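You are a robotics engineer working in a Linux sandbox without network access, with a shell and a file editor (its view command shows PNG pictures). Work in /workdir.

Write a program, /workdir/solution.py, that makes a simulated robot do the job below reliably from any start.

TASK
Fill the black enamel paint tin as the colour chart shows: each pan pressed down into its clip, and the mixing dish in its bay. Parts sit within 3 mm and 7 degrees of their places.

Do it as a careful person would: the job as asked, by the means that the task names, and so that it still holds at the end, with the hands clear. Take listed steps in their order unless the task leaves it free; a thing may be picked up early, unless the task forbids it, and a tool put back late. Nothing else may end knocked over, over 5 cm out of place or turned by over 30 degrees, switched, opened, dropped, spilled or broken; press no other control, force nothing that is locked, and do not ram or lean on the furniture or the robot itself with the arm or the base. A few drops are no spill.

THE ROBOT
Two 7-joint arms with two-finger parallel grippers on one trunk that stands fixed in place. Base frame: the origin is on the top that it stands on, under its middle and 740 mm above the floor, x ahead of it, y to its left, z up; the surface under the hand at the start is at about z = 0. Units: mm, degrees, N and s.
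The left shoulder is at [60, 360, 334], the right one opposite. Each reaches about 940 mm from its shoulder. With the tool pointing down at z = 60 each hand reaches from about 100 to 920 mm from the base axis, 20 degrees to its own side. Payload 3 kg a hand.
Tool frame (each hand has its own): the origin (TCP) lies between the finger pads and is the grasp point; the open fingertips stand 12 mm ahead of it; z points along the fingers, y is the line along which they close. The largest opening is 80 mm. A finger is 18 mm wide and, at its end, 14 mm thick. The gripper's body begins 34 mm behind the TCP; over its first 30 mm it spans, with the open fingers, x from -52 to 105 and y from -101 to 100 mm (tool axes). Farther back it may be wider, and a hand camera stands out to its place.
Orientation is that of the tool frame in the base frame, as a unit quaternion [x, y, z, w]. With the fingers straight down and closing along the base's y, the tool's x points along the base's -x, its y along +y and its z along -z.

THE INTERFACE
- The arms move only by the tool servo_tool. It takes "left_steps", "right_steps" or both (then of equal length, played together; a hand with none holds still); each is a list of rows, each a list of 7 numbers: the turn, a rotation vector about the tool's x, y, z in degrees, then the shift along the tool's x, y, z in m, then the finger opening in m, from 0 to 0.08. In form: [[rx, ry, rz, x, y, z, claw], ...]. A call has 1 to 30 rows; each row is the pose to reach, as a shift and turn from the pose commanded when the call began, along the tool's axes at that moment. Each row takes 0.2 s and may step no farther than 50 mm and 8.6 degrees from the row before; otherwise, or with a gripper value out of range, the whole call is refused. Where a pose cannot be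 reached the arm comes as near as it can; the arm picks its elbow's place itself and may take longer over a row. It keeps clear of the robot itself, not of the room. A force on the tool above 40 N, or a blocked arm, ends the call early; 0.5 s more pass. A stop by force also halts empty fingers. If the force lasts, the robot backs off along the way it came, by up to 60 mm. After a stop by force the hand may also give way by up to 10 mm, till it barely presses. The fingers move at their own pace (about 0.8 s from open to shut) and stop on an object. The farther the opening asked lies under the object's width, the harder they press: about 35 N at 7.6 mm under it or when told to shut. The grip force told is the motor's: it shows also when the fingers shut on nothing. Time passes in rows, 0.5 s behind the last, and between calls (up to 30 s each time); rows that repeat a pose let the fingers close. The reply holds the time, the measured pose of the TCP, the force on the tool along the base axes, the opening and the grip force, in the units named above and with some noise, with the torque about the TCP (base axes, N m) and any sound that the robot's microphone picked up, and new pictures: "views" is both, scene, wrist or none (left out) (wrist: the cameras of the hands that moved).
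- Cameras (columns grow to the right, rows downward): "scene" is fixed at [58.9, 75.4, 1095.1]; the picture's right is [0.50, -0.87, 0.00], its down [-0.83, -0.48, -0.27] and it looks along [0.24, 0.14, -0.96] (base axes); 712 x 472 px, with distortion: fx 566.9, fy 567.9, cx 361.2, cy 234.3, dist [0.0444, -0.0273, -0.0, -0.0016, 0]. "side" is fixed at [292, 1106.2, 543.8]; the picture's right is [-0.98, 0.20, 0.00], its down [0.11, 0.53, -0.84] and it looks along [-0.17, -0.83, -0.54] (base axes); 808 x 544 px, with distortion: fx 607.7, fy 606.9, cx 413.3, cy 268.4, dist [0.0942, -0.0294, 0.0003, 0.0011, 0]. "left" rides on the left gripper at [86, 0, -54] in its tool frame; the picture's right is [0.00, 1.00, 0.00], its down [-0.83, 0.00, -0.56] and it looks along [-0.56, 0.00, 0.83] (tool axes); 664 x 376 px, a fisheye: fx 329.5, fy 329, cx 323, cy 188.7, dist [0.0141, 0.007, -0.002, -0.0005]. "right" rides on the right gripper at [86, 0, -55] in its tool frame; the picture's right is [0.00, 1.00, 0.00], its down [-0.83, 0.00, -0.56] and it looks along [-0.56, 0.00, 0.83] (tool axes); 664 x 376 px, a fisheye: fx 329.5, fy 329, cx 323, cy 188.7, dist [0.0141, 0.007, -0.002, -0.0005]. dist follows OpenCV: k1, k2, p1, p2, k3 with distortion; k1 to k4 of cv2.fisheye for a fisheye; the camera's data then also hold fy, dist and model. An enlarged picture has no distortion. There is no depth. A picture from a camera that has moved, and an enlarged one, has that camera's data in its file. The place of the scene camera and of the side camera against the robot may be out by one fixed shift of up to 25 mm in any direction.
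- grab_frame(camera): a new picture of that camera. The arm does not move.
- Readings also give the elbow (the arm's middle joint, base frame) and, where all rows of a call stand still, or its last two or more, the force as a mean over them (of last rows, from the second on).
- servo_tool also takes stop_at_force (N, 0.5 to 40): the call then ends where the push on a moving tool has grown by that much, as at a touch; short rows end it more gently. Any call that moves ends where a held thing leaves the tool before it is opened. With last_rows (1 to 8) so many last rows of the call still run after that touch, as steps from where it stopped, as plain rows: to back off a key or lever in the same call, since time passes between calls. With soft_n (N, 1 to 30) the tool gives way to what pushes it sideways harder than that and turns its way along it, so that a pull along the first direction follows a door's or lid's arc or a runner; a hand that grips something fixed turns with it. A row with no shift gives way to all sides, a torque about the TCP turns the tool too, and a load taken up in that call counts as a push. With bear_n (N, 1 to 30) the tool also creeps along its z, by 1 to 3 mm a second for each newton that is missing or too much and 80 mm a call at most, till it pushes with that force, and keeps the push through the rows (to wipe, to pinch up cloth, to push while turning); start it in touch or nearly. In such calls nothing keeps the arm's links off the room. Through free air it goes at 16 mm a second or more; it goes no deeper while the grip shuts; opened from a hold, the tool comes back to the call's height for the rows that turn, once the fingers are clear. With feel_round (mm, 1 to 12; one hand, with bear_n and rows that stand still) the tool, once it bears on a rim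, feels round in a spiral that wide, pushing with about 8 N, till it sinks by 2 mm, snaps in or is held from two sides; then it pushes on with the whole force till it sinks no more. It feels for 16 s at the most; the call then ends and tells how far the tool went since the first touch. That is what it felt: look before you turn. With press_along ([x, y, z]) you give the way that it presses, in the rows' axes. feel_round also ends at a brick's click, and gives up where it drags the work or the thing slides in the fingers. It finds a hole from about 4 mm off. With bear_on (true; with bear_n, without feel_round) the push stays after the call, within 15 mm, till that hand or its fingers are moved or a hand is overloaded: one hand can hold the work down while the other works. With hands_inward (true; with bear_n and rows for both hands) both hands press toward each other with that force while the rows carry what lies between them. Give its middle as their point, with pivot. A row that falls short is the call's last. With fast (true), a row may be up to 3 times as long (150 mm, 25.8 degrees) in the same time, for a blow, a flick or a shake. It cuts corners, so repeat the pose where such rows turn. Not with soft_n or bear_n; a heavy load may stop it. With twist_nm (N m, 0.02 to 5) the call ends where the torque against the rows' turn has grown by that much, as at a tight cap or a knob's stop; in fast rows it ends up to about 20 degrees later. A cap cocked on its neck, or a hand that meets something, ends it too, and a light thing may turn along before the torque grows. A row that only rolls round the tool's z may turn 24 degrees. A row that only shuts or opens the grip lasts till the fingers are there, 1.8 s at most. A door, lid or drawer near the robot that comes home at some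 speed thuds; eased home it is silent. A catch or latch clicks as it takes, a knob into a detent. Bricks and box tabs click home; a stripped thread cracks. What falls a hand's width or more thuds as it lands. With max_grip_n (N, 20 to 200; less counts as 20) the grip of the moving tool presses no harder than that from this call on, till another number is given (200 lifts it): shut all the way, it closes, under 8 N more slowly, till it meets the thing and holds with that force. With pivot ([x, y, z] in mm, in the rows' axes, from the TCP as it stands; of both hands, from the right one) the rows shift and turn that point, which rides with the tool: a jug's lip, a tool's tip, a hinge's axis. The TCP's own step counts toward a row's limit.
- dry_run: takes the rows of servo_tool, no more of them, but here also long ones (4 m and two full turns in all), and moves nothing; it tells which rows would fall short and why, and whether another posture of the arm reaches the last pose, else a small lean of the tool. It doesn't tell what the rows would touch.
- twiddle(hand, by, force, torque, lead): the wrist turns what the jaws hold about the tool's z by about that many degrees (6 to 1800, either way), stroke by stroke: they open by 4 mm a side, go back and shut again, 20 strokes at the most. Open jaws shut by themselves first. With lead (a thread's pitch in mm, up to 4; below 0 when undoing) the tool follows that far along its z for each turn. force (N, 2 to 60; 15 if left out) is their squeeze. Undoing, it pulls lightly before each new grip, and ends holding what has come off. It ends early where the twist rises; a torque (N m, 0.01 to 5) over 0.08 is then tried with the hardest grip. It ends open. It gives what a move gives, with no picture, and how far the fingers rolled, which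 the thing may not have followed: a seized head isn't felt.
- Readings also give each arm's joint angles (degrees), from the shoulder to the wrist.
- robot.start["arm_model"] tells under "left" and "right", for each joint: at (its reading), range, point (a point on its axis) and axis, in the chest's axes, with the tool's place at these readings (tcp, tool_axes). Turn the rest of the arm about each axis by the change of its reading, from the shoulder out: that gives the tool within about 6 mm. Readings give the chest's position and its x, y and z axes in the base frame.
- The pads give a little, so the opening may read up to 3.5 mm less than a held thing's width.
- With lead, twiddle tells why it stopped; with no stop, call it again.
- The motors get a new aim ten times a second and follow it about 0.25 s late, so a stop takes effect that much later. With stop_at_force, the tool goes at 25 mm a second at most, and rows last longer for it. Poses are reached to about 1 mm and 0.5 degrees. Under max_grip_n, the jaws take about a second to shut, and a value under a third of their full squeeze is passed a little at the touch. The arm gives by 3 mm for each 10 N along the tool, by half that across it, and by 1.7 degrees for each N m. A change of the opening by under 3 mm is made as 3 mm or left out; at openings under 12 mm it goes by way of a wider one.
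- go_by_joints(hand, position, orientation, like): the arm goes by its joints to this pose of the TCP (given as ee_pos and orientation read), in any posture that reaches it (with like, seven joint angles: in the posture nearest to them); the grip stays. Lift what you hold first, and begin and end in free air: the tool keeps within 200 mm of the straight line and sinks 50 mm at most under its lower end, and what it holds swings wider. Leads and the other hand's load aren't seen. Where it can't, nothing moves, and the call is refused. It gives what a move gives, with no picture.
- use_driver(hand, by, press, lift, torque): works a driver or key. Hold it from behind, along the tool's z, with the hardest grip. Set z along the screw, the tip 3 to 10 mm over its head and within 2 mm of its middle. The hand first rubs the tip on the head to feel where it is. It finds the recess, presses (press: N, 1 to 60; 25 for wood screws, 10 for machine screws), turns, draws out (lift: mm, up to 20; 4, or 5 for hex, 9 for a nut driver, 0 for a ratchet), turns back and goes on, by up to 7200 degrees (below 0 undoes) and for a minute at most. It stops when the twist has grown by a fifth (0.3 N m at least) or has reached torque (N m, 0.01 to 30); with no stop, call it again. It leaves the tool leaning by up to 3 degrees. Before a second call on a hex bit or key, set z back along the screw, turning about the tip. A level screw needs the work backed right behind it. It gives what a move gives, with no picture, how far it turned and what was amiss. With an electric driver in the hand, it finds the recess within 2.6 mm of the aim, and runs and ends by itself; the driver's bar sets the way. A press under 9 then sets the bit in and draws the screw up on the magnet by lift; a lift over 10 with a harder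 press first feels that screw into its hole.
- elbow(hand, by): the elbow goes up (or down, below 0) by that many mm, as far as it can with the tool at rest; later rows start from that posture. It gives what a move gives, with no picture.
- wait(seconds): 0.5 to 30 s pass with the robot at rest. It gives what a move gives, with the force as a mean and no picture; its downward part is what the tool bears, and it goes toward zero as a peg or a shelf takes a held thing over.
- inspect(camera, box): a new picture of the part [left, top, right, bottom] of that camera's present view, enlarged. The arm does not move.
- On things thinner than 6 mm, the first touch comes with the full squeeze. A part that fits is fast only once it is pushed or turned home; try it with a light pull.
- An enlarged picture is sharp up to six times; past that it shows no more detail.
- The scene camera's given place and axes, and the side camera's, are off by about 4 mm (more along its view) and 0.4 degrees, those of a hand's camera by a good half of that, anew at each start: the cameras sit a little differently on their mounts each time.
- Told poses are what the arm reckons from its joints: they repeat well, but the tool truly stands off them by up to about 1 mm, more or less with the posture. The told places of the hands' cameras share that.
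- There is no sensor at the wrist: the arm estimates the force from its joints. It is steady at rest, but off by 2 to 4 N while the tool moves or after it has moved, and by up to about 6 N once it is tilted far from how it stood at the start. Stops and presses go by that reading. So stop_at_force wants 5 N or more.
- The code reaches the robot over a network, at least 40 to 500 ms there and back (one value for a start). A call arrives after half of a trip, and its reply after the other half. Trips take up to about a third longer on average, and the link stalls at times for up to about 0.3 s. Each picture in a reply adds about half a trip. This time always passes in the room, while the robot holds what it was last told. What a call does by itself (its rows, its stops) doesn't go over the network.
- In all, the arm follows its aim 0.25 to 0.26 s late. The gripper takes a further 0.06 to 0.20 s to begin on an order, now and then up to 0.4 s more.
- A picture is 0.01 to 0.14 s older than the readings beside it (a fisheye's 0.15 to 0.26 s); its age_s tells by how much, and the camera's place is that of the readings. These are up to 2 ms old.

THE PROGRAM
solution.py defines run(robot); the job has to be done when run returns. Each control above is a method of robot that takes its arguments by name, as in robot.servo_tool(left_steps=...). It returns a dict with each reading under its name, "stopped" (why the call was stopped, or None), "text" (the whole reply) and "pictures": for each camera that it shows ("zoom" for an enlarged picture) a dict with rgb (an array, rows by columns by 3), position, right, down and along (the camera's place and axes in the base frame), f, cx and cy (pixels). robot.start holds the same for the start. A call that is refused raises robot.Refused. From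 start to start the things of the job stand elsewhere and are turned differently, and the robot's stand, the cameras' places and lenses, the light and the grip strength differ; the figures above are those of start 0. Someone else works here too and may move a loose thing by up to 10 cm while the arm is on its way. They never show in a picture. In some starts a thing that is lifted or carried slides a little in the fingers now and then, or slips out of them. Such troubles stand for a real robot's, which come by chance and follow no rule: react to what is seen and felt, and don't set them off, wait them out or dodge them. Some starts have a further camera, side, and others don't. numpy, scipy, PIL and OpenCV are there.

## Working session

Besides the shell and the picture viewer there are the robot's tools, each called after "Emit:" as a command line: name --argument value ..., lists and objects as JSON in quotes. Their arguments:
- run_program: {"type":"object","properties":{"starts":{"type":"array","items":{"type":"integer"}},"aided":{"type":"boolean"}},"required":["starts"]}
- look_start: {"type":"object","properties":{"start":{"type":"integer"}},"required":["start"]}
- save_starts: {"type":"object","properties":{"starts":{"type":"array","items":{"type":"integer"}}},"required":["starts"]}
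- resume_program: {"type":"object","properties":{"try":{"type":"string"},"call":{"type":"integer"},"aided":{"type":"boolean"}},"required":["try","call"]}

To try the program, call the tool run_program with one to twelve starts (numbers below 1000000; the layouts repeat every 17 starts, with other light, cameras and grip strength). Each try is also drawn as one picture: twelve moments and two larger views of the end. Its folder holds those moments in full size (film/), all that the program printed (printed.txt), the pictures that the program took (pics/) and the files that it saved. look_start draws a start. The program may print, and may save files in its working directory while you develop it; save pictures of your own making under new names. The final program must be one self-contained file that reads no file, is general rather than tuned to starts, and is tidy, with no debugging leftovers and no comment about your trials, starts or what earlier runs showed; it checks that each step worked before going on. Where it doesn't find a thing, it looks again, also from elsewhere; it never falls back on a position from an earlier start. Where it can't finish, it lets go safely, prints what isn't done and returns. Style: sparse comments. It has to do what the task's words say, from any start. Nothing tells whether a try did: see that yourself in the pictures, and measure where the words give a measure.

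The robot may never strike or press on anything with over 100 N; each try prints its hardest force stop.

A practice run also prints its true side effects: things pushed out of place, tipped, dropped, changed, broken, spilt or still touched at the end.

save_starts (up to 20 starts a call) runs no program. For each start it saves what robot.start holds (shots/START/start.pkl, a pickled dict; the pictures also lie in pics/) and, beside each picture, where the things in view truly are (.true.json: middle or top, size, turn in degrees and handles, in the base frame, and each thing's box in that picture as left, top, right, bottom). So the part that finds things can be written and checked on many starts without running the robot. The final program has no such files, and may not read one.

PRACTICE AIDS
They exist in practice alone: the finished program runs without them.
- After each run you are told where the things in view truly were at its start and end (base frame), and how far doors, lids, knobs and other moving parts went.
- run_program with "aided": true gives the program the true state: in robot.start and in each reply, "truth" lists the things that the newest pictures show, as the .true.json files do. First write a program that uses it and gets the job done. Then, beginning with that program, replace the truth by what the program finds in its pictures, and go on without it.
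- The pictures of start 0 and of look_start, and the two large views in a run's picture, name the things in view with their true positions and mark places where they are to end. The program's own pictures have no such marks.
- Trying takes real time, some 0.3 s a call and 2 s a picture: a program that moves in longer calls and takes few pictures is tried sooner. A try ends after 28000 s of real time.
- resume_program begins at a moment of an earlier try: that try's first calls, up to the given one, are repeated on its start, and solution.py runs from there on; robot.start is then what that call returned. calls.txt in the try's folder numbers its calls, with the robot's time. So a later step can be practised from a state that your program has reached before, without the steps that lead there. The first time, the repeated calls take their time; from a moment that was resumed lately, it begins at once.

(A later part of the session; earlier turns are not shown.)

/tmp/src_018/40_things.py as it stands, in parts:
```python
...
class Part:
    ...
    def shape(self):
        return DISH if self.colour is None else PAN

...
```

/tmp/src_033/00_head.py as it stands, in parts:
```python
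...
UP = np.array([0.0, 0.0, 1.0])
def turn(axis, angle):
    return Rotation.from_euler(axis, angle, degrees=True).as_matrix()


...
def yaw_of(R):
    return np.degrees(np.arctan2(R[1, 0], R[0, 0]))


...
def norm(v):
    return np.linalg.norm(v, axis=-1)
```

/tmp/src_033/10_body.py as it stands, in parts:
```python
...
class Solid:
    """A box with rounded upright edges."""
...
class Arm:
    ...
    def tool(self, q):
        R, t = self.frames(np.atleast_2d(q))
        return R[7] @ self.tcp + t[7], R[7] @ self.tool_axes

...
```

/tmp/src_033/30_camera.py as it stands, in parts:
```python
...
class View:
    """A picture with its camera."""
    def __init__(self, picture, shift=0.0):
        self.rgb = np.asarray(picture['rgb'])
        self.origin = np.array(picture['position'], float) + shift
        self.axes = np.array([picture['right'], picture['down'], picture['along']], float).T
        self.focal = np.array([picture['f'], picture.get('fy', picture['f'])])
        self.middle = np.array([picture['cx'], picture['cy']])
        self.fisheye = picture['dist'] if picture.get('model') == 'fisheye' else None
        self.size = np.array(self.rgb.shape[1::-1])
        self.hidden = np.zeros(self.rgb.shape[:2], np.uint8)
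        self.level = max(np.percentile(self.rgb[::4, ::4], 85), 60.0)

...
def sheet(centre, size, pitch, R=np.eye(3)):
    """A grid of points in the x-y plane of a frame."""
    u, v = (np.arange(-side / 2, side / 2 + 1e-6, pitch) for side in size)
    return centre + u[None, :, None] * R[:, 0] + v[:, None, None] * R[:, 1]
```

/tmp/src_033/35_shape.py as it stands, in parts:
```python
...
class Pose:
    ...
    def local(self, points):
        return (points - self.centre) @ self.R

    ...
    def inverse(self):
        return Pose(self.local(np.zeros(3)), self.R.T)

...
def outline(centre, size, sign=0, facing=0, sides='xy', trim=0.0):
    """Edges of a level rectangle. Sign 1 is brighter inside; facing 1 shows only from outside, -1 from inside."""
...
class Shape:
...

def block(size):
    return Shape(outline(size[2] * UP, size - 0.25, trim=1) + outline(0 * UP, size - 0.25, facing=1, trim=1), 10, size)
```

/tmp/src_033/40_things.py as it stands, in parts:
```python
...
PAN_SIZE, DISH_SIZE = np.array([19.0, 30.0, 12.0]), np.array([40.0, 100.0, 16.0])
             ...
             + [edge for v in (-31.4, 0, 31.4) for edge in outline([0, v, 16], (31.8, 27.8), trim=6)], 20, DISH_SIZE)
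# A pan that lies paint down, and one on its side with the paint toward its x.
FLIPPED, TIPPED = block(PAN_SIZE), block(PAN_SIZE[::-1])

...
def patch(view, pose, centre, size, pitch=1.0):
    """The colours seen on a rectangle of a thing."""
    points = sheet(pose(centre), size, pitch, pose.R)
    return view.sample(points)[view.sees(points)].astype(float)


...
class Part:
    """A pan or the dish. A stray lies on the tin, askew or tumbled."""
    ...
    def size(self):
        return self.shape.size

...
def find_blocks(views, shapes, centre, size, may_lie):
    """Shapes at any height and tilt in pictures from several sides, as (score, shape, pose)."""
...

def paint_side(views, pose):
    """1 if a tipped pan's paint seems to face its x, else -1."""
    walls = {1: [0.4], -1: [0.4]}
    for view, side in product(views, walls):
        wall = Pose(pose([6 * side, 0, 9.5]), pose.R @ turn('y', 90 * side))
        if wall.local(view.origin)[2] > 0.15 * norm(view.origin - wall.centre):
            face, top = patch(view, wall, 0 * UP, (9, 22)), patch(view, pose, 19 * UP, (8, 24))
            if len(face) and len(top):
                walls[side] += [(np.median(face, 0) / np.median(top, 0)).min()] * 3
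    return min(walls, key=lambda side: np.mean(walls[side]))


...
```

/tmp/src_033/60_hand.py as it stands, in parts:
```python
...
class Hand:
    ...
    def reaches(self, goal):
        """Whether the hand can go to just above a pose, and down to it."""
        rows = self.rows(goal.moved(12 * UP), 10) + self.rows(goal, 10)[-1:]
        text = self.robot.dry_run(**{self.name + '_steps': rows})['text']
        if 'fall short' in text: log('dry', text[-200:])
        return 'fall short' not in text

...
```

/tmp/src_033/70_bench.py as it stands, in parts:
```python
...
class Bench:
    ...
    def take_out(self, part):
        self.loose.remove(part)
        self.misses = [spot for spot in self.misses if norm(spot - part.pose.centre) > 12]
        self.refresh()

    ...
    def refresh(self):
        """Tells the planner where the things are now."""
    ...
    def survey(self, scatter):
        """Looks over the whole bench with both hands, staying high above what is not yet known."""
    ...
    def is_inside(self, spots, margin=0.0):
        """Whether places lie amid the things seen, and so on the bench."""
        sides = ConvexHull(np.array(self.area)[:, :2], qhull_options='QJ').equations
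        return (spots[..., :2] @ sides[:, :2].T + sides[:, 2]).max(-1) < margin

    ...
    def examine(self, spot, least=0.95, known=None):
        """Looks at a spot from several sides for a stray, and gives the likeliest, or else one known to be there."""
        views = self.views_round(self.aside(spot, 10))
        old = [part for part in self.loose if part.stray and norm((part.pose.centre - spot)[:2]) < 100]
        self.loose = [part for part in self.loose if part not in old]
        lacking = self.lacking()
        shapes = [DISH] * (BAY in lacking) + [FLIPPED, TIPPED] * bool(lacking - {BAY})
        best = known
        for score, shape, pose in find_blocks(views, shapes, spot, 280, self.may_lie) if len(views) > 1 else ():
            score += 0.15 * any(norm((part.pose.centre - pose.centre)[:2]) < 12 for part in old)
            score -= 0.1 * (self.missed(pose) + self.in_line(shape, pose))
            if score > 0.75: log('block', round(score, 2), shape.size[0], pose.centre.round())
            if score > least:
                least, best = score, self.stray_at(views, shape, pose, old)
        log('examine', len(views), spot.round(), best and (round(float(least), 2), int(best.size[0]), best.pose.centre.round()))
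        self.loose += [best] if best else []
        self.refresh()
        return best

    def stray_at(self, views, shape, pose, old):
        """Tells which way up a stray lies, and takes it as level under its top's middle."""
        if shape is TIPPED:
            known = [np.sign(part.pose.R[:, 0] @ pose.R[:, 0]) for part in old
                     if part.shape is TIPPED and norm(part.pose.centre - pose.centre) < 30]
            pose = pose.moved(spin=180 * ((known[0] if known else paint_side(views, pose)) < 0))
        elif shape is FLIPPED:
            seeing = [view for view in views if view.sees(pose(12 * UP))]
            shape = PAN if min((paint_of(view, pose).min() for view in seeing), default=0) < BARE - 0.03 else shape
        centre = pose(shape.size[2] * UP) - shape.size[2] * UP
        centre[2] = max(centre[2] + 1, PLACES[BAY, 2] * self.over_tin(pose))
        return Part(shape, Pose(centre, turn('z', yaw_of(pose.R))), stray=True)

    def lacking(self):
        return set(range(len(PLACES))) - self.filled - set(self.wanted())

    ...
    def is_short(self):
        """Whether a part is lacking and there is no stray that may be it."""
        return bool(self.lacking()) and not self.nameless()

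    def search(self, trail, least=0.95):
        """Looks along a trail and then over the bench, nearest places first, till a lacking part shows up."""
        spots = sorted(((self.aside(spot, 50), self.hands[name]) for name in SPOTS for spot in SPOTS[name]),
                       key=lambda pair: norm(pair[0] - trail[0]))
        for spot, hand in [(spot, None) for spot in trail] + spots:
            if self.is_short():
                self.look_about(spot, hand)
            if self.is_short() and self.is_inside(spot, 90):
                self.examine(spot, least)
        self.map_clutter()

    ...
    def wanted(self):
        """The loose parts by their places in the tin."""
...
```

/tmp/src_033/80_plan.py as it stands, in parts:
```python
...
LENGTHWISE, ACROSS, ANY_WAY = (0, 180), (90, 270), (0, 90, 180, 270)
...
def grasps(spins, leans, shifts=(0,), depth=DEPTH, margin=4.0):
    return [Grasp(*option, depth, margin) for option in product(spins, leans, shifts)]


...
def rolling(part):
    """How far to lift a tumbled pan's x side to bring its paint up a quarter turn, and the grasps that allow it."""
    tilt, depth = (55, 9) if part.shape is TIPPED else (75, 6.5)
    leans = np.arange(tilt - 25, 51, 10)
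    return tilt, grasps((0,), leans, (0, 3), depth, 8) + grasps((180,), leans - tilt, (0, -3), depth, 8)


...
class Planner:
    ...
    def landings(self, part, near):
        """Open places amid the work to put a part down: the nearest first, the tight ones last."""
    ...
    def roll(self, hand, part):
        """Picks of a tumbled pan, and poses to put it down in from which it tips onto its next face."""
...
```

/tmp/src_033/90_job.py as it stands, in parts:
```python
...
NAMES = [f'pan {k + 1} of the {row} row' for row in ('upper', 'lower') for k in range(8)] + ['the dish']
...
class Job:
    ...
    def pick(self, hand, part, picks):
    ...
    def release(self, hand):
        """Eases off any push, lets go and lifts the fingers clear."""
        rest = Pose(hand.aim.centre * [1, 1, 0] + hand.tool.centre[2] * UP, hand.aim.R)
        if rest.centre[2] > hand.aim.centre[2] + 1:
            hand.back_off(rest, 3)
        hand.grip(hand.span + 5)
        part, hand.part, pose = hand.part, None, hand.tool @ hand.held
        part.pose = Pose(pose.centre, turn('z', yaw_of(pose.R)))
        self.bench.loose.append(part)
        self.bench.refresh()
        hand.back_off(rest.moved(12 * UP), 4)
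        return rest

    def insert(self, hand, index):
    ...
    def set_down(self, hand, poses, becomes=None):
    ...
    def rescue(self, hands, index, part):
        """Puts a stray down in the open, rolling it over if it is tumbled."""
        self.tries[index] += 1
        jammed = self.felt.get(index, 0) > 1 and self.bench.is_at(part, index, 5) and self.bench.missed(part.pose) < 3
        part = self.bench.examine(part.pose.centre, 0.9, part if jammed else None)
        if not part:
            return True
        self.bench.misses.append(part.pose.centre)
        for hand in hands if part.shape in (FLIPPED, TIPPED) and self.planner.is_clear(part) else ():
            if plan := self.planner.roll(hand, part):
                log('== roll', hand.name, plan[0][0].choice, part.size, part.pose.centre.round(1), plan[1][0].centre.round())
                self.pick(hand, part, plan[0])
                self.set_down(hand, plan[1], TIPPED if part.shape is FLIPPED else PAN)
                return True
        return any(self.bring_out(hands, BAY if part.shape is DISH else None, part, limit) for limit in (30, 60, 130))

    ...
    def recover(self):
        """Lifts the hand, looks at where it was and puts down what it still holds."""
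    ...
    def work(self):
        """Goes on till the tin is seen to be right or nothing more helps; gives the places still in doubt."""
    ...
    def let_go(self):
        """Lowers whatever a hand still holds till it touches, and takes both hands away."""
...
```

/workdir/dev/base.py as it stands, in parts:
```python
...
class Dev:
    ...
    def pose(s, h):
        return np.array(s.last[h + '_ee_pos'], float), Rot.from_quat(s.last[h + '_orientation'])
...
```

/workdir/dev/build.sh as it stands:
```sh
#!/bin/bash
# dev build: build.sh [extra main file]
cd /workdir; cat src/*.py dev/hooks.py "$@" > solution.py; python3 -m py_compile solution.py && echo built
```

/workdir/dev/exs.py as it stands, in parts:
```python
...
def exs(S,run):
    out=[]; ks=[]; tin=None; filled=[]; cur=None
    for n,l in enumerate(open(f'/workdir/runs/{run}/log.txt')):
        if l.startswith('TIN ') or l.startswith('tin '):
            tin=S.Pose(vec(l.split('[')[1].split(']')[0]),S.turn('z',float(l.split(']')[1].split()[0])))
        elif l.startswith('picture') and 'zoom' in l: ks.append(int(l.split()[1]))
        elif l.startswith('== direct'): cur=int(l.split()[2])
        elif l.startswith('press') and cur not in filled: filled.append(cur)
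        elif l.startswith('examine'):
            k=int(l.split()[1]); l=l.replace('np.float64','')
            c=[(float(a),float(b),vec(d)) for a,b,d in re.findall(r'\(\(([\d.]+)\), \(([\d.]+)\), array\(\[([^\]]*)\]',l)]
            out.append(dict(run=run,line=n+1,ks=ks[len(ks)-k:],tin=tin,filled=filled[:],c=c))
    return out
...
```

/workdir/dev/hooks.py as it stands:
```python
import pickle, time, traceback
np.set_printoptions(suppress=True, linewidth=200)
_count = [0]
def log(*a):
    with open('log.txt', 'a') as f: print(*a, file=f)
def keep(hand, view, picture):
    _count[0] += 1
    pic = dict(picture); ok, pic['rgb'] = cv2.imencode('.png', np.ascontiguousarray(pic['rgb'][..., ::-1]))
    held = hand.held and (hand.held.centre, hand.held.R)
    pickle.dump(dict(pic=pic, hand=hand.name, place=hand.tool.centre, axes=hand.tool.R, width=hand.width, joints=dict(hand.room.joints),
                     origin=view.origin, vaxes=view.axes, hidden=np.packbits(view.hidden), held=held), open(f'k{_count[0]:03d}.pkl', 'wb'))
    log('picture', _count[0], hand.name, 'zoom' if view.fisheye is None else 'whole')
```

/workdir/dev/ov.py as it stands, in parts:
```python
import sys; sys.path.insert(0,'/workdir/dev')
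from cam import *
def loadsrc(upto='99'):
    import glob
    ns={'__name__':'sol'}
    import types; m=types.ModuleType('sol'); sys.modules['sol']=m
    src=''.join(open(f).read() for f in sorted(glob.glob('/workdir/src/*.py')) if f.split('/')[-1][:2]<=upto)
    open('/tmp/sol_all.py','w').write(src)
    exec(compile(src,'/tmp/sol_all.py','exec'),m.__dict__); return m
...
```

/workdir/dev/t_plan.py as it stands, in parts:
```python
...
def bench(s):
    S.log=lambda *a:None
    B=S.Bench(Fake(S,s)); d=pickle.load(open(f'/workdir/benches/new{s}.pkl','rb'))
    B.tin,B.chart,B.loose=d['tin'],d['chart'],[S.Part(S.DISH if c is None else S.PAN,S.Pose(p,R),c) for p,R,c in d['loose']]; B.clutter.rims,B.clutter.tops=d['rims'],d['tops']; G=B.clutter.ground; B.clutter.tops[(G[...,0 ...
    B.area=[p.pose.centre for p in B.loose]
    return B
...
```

```bash
cd /workdir && python3 - <<'E'
import sys; sys.path.insert(0,'/workdir/dev'); from ed import *
fn('35_shape.py','block','''
def block(size):
    edges = outline(size[2] * UP, size - 0.25, trim=1) + outline(0 * UP, size - 0.25, facing=1, trim=1)
    return Shape(edges, size[1] / 3, size)
''')
sub('40_things.py','''# A pan that lies paint down, and one on its side with the paint toward its x.
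FLIPPED, TIPPED = block(PAN_SIZE), block(PAN_SIZE[::-1])''','''# A pan that lies paint down, and one on its side or on its end with the paint toward its x.
TUMBLED = FLIPPED, TIPPED, UPENDED = block(PAN_SIZE), block(PAN_SIZE[::-1]), block(PAN_SIZE[[2, 0, 1]])''')
fn('40_things.py','paint_side','''
def paint_side(views, size, pose):
    """1 if the paint of a pan on its side or end seems to face its x, else -1."""
    walls = {1: [0.4], -1: [0.4]}
    for view, side in product(views, walls):
        wall = Pose(pose(size / 2 * [side, 0, 1]), pose.R @ turn('y', 90 * side))
        if wall.local(view.origin)[2] > 0.15 * norm(view.origin - wall.centre):
            face = patch(view, wall, 0 * UP, (size[2] - 10, size[1] - 8))
            top = patch(view, pose, size[2] * UP, size[:2] - (4, 6))
            if len(face) and len(top):
                walls[side] += [(np.median(face, 0) / np.median(top, 0)).min()] * 3
    return min(walls, key=lambda side: np.mean(walls[side]))
''')
sub('70_bench.py','[FLIPPED, TIPPED] * bool','[*TUMBLED] * bool')
sub('70_bench.py','''        if shape is TIPPED:
            known''','''        if shape in (TIPPED, UPENDED):
            known''')
sub('70_bench.py','if part.shape is TIPPED and norm','if part.shape is shape and norm')
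sub('70_bench.py','paint_side(views, pose)','paint_side(views, shape.size, pose)')
sub('80_plan.py','(55, 9) if part.shape is TIPPED else (75, 6.5)','(75, 6.5) if part.shape is FLIPPED else (55, 9)')
sub('90_job.py','part.shape in (FLIPPED, TIPPED) and','part.shape in TUMBLED and')
sub('90_job.py','''        part.pose = Pose(pose.centre, turn('z', yaw_of(pose.R)))''','''        middle = part.size[2] / 2 * UP
        part.pose = Pose(pose(middle) - middle, turn('z', yaw_of(pose.R)))''')
E
cat src/30_camera.py | head -40
cat > dev/t_up.py <<'E'
import sys,glob,json; sys.path.insert(0,'/workdir/dev')
from ov import *
from multiprocessing import Pool
cv2.setNumThreads(1)
S=loadsrc('70'); S.log=lambda *a:None
np.set_printoptions(suppress=True)
p=np.array([415,472,15.])
def load(f):
    j=json.load(open(f)); j['rgb']=cv2.imread(f[:-4]+'png')[...,::-1].copy(); return S.View(j)
fs=sorted(glob.glob('/workdir/runs/034_start345679/pics/*_zoom.json'),key=lambda f:int(f.split('/')[-1].split('_')[0]))
def sees(f):
    j=json.load(open(f)); d=np.array([j['right'],j['down'],j['along']])@(p-j['position'])
    return d[2]>200 and int(f.split('/')[-1].split('_')[0])>60 and load(f).sees(S.sheet(p,(30,30),10)).all()
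ok=[i for i,f in enumerate(fs) if sees(f)]
groups=[ok[k:k+3] for k in range(len(ok)-2) if ok[k+2]-ok[k]==2][::2][:14]
def job(g):
    vs=[load(fs[i]) for i in g]
    f=S.find_blocks(vs,S.TUMBLED,p*[1,1,0]+[20,-30,0],280,lambda sh,q:-7<q.centre[2]<12.5)
    return [(round(sc,2),int(sh.size[2]),q.centre.round().tolist(),round(S.yaw_of(q.R)+180*(S.paint_side(vs,sh.size,q)<0))%360) for sc,sh,q in sorted(f,key=lambda c:-c[0])[:3]]
with Pool(2) as P:
    for g,r in zip(groups,P.map(job,groups,1)): print(g,str(r).replace('np.float64',''))
E
time python3 dev/t_up.py
```

```text
# ---------------------------------------------------------------- pictures

class View:
    """A picture with its camera."""

    def __init__(self, picture, shift=0.0):
        self.rgb = np.asarray(picture['rgb'])
        self.origin = np.array(picture['position'], float) + shift
        self.axes = np.array([picture['right'], picture['down'], picture['along']], float).T
        self.focal = np.array([picture['f'], picture.get('fy', picture['f'])])
        self.middle = np.array([picture['cx'], picture['cy']])
        self.fisheye = picture['dist'] if picture.get('model') == 'fisheye' else None
        self.size = np.array(self.rgb.shape[1::-1])
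        self.hidden = np.zeros(self.rgb.shape[:2], np.uint8)
        self.level = max(np.percentile(self.rgb[::4, ::4], 85), 60.0)

    def pixels(self, points):
        local = (np.asarray(points) - self.origin) @ self.axes
        if self.fisheye is None:
            return local[..., :2] / np.maximum(local[..., 2:], 1e-3) * self.focal + self.middle
        off = norm(local[..., :2]) + 1e-9
        angle = np.minimum(np.arctan2(off, local[..., 2]), 1.4)
        angle = angle * np.polyval([*self.fisheye[::-1], 1], angle ** 2)
        return local[..., :2] * (angle / off)[..., None] * self.focal + self.middle

    def hide(self, balls):
        """Masks what the balls cover."""
        ring = np.linspace(0, 2 * np.pi, 14)[:, None]
        for ball in balls:
            sight = ball[:3] - self.origin
            if sight @ self.axes[:, 2] > ball[3]:
                across = np.linalg.svd(sight[None])[2][1:] * ball[3]
                outline = self.pixels(ball[:3] + np.cos(ring) * across[0] + np.sin(ring) * across[1])
                cv2.fillPoly(self.hidden, [np.clip(outline, -9999, 9999).astype(np.int32)], 1)

    def sees(self, points):
        at = np.round(self.pixels(points)).clip(-1, self.size).astype(int)
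        inside = ((at >= 2) & (at < self.size - 2)).all(-1)
        at = at * inside[..., None]
        return inside & (self.hidden[at[..., 1], at[..., 0]] == 0)
[31, 32, 33] [((1.05), 12, [389.0, 421.0, 5.0], 273), ((1.02), 12, [340.0, 407.0, 5.0], 260), ((0.96), 12, [333.0, 450.0, 8.0], 279)]
[33, 34, 35] [((0.99), 12, [334.0, 408.0, -1.0], 259), ((0.91), 12, [386.0, 426.0, -1.0], 271), ((0.89), 12, [326.0, 450.0, -1.0], 279)]
[35, 36, 37] [((0.88), 12, [329.0, 449.0, 3.0], 278), ((0.86), 12, [388.0, 421.0, 1.0], 273), ((0.84), 12, [332.0, 404.0, -1.0], 260)]
[37, 38, 39] [((1.27), 12, [320.0, 449.0, -6.0], 99), ((1.22), 12, [384.0, 423.0, -1.0], 274), ((1.15), 12, [333.0, 407.0, 0.0], 260)]
[39, 40, 41] [((1.02), 12, [384.0, 426.0, 7.0], 275), ((1.0), 12, [324.0, 448.0, -1.0], 278), ((0.91), 12, [385.0, 420.0, 2.0], 274)]
[41, 42, 43] [((1.15), 12, [391.0, 423.0, -1.0], 275), ((1.12), 12, [328.0, 450.0, -3.0], 278), ((1.09), 12, [339.0, 406.0, -0.0], 258)]
[43, 44, 45] [((0.93), 12, [324.0, 448.0, 1.0], 277), ((0.91), 12, [389.0, 420.0, 1.0], 273), ((0.89), 12, [339.0, 405.0, 5.0], 261)]
[186, 187, 188] [((0.7), 30, [413.0, 473.0, 8.0], 67)]
real	0m15.863s
user	0m27.294s
sys	0m1.236s
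```

```bash
cd /workdir && python3 - <<'E'
import sys; sys.path.insert(0,'/workdir/dev'); from ed import *
sub('70_bench.py','self.is_short() and self.is_inside(spot, 90)','self.is_short() and self.is_inside(spot, 170)')
E
cat > dev/main_up.py <<'E'


def run(robot):
    job = Job(robot); B = job.bench; B.survey(0); P = job.planner
    rng = np.random.default_rng(int(abs(B.tin.centre[0]) * 1000) + 11)
    chosen = []
    for i in rng.permutation(16):
        i = int(i); part = B.wanted().get(i)
        if len(chosen) == 3 or not part: continue
        if len(chosen) == 2 and rng.random() < 0.7: spots = [B.tin([u, 125, 4]) for u in (-32, 32)]
        else: spots = list(islice(P.landings(part, part.pose.centre + [*rng.uniform(-150, 150, 2), 0]), 3))
        for hand, spot in product(B.hands.values(), spots):
            picks = [k for k in P.picks(hand, part, grasps(ACROSS, (50,), (-7,))) if k.cost < 45]
            if not picks: continue
            grasp = picks[0].choice; picks = [k for k in picks if k.choice == grasp]
            hold = part.pose.inverse() @ grasp.tool(part, part.pose)
            poses = [Pose(spot + 15 * UP, turn('z', y + rng.uniform(0, 30)) @ turn('x', s)) for y in range(0, 360, 30) for s in (90, -90)]
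            poses = [p for p in poses if (p @ hold).R[2, 2] < -0.3]
            r = P.reaches(hand, [p @ hold for p in poses], 24, (part,))
            if not r or r[0].cost > 30: continue
            try:
                job.pick(hand, part, picks); job.set_down(hand, poses)
            except Trouble as t:
                print('setup', t); job.recover(); break
            B.take_out(part); chosen.append(i); log('UPEND', i, spot.round()); print('upended', NAMES[i], spot.round())
            B.room.solids[i] = [Solid(spot + 15 * UP, (30, 30, 30))]
            break
    for i in chosen: del B.room.solids[i]
    for i in range(17):
        if i not in chosen: job.tries[i] = 10
    job.rethink = lambda attempt: B.lacking() and B.search(B.tin([[-60, 30, 0], [60, 30, 0], [0, 120, 0]]), max(0.95 - 0.08 * attempt, 0.8))
    try:
        print('doubt', job.work(), 'missing', [NAMES[i] for i in chosen if i not in B.filled])
    finally:
        job.let_go()
E
cat dev/t_plan.py | head -30; cat dev/fake.py | head -60
```

```text
import sys,time; sys.path.insert(0,'dev')
from kv import *
from fake import Fake
from multiprocessing import Pool
cv2.setNumThreads(1)
np.set_printoptions(suppress=True,linewidth=200)
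S=loadsrc('80')
ORDER='lemon orange scarlet rose violet cobalt sky teal lime forest ochre sienna maroon grey black white dish'.split()
def bench(s):
    S.log=lambda *a:None
    B=S.Bench(Fake(S,s)); d=pickle.load(open(f'/workdir/benches/new{s}.pkl','rb'))
    B.tin,B.chart,B.loose=d['tin'],d['chart'],[S.Part(S.DISH if c is None else S.PAN,S.Pose(p,R),c) for p,R,c in d['loose']]; B.clutter.rims,B.clutter.tops=d['rims'],d['tops']; G=B.clutter.ground; B.clutter.tops[(G[...,0]<25)&(abs(G[...,1])<470)]=0; B.clutter.update(); B.room.clutter=B.clutter; B.refresh()
    B.area=[p.pose.centre for p in B.loose]
    return B
def job(s):
    B=bench(s); P=S.Planner(B); t=time.time(); out=[]
    for k,p in B.wanted().items():
        def best(f):
            r=[(x[0].cost,h.name,x[0].choice) for h in B.hands.values() if (x:=f(h))]
            return min(r,key=lambda a:a[0]) if r else None
        def fm(b): return f'{b[1][0]}{b[0]:.0f}/{b[2].spin},{b[2].lean},{b[2].shift}'
        b=best(lambda h:P.direct(h,p,k,S.EASY))
        if b and b[0]<25: continue
        b=best(lambda h:P.direct(h,p,k,S.LEANING,(0,-3,3)))
        if b and b[0]<38: continue
        c=best(lambda h:P.any_picks(h,p))
        txt=f'{ORDER[k]}{p.pose.centre[:2].round()}:{b and fm(b)}'
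        if c:
            st=P.staged(B.hands[c[1]],p,k,c[2],25) or P.staged(B.hands[c[1]],p,k,c[2],45); txt+=f' STAGE {fm(c)}'+('' if st else ' NOWHERE')
        if not c or c[0]>25:
# kinematic stand-in for the robot, to try planning offline
import sys; sys.path.insert(0,'/workdir/dev')
from ov import *
from scipy.spatial.transform import Rotation
class Fake:
    class Refused(Exception): pass
    def __init__(s,S,n):
        s.start=start(n); s.S=S; s.r=dict(s.start); s.r['stopped']=None
        s.arms={h:S.Arm(h,s.start['arm_model'][h],np.array(s.start['chest position'])) for h in ('left','right')}
    def set(s,h,q):
        p,R=s.arms[h].tool(np.array(q,float)); s.r[h+'_ee_pos']=p[0]; s.r[h+'_orientation']=Rotation.from_matrix(R[0]).as_quat(); s.r[h+'_joint angles']=list(q); return s.r
    def go_by_joints(s,hand,position,orientation,like): return s.set(hand,like)
    def servo_tool(s,**k):
        for h in s.arms:
            if h+'_steps' in k:
                row=np.array(k[h+'_steps'][-1]); R=Rotation.from_quat(s.r[h+'_orientation']).as_matrix()
                q,ok=s.arms[h].solve((s.r[h+'_ee_pos']+R@row[3:6]*1000)[None],(R@Rotation.from_rotvec(row[:3],degrees=True).as_matrix())[None],[s.r[h+'_joint angles']],40,.3); s.set(h,q[0])
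        return s.r
    def grab_frame(s,camera): return s.r
    def inspect(s,camera,box): return {'pictures':{'zoom':s.r['pictures'][camera]}}
if __name__=='__main__':
    import types,time; m=types.ModuleType('sol'); sys.modules['sol']=m; exec(open('/workdir/solution.py').read(),m.__dict__)
    m.keep=lambda *a:None; m.log=lambda *a: print(*a) if a[0]!='hop' else None
    t=time.time(); m.run(Fake(m,int(sys.argv[1]))); print(time.time()-t)
```

```bash
cd /workdir && cat > /tmp/tu.py <<'E'
import sys; sys.argv=['x']; sys.path.insert(0,'/workdir/dev')
src=open('/workdir/dev/t_plan.py').read().split('def job')[0]; exec(src)
B=bench(1); P=S.Planner(B); part=B.wanted()[3]; spot=next(P.landings(part,part.pose.centre))
for lean in (50,55,60):
  for sh in (-7,7):
    for tilt in (80,85):
      for hand in B.hands.values():
        picks=P.picks(hand,part,S.grasps(S.ACROSS,(lean,),(sh,)))
        if not picks: continue
        hold=part.pose.inverse()@picks[0].choice.tool(part,part.pose)
        poses=[S.Pose(spot+15*S.UP,S.turn('z',y)@S.turn('x',s)) for y in range(0,360,30) for s in (tilt,-tilt)]
        poses=[p for p in poses if (p@hold).R[2,2]<-.3]
        r=P.reaches(hand,[p@hold for p in poses],24,(part,)); print(lean,sh,tilt,hand.name,round(picks[0].cost),r and round(r[0].cost))
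up=S.Part(S.UPENDED,S.Pose(spot,S.turn('z',30)),stray=True); B.loose.append(up); B.refresh()
for hand in B.hands.values():
    r=P.roll(hand,up); print(r and (r[0][0].choice,r[0][0].cost))
E
python3 /tmp/tu.py
```

```text
None
(Grasp(spin=180, lean=np.int64(-15), shift=0, depth=9, margin=8), np.float64(3.487767374718175))
```

```bash
cd /workdir && sed -i 's/part=B.wanted()\[3\]; spot=next(P.landings(part,part.pose.centre))/part=B.wanted()[3]; spot=next(P.landings(part,part.pose.centre)); part.pose=S.Pose(spot,S.turn("z",20)); B.refresh()/' /tmp/tu.py && python3 /tmp/tu.py
```

```text
50 -7 80 left 28 []
50 -7 85 left 28 []
50 7 80 left 28 5
50 7 85 left 28 5
55 -7 80 left 33 18
55 -7 85 left 33 []
55 7 80 left 37 4
55 7 85 left 37 5
None
(Grasp(spin=180, lean=np.int64(-15), shift=0, depth=9, margin=8), np.float64(3.487767374718175))
```

```bash
cd /workdir && sed -i 's/(50,), (-7,)/(50,), (7,)/; s/for s in (90, -90)/for s in (85, -85)/' dev/main_up.py && dev/build.sh dev/main_up.py
```

```text
built
```

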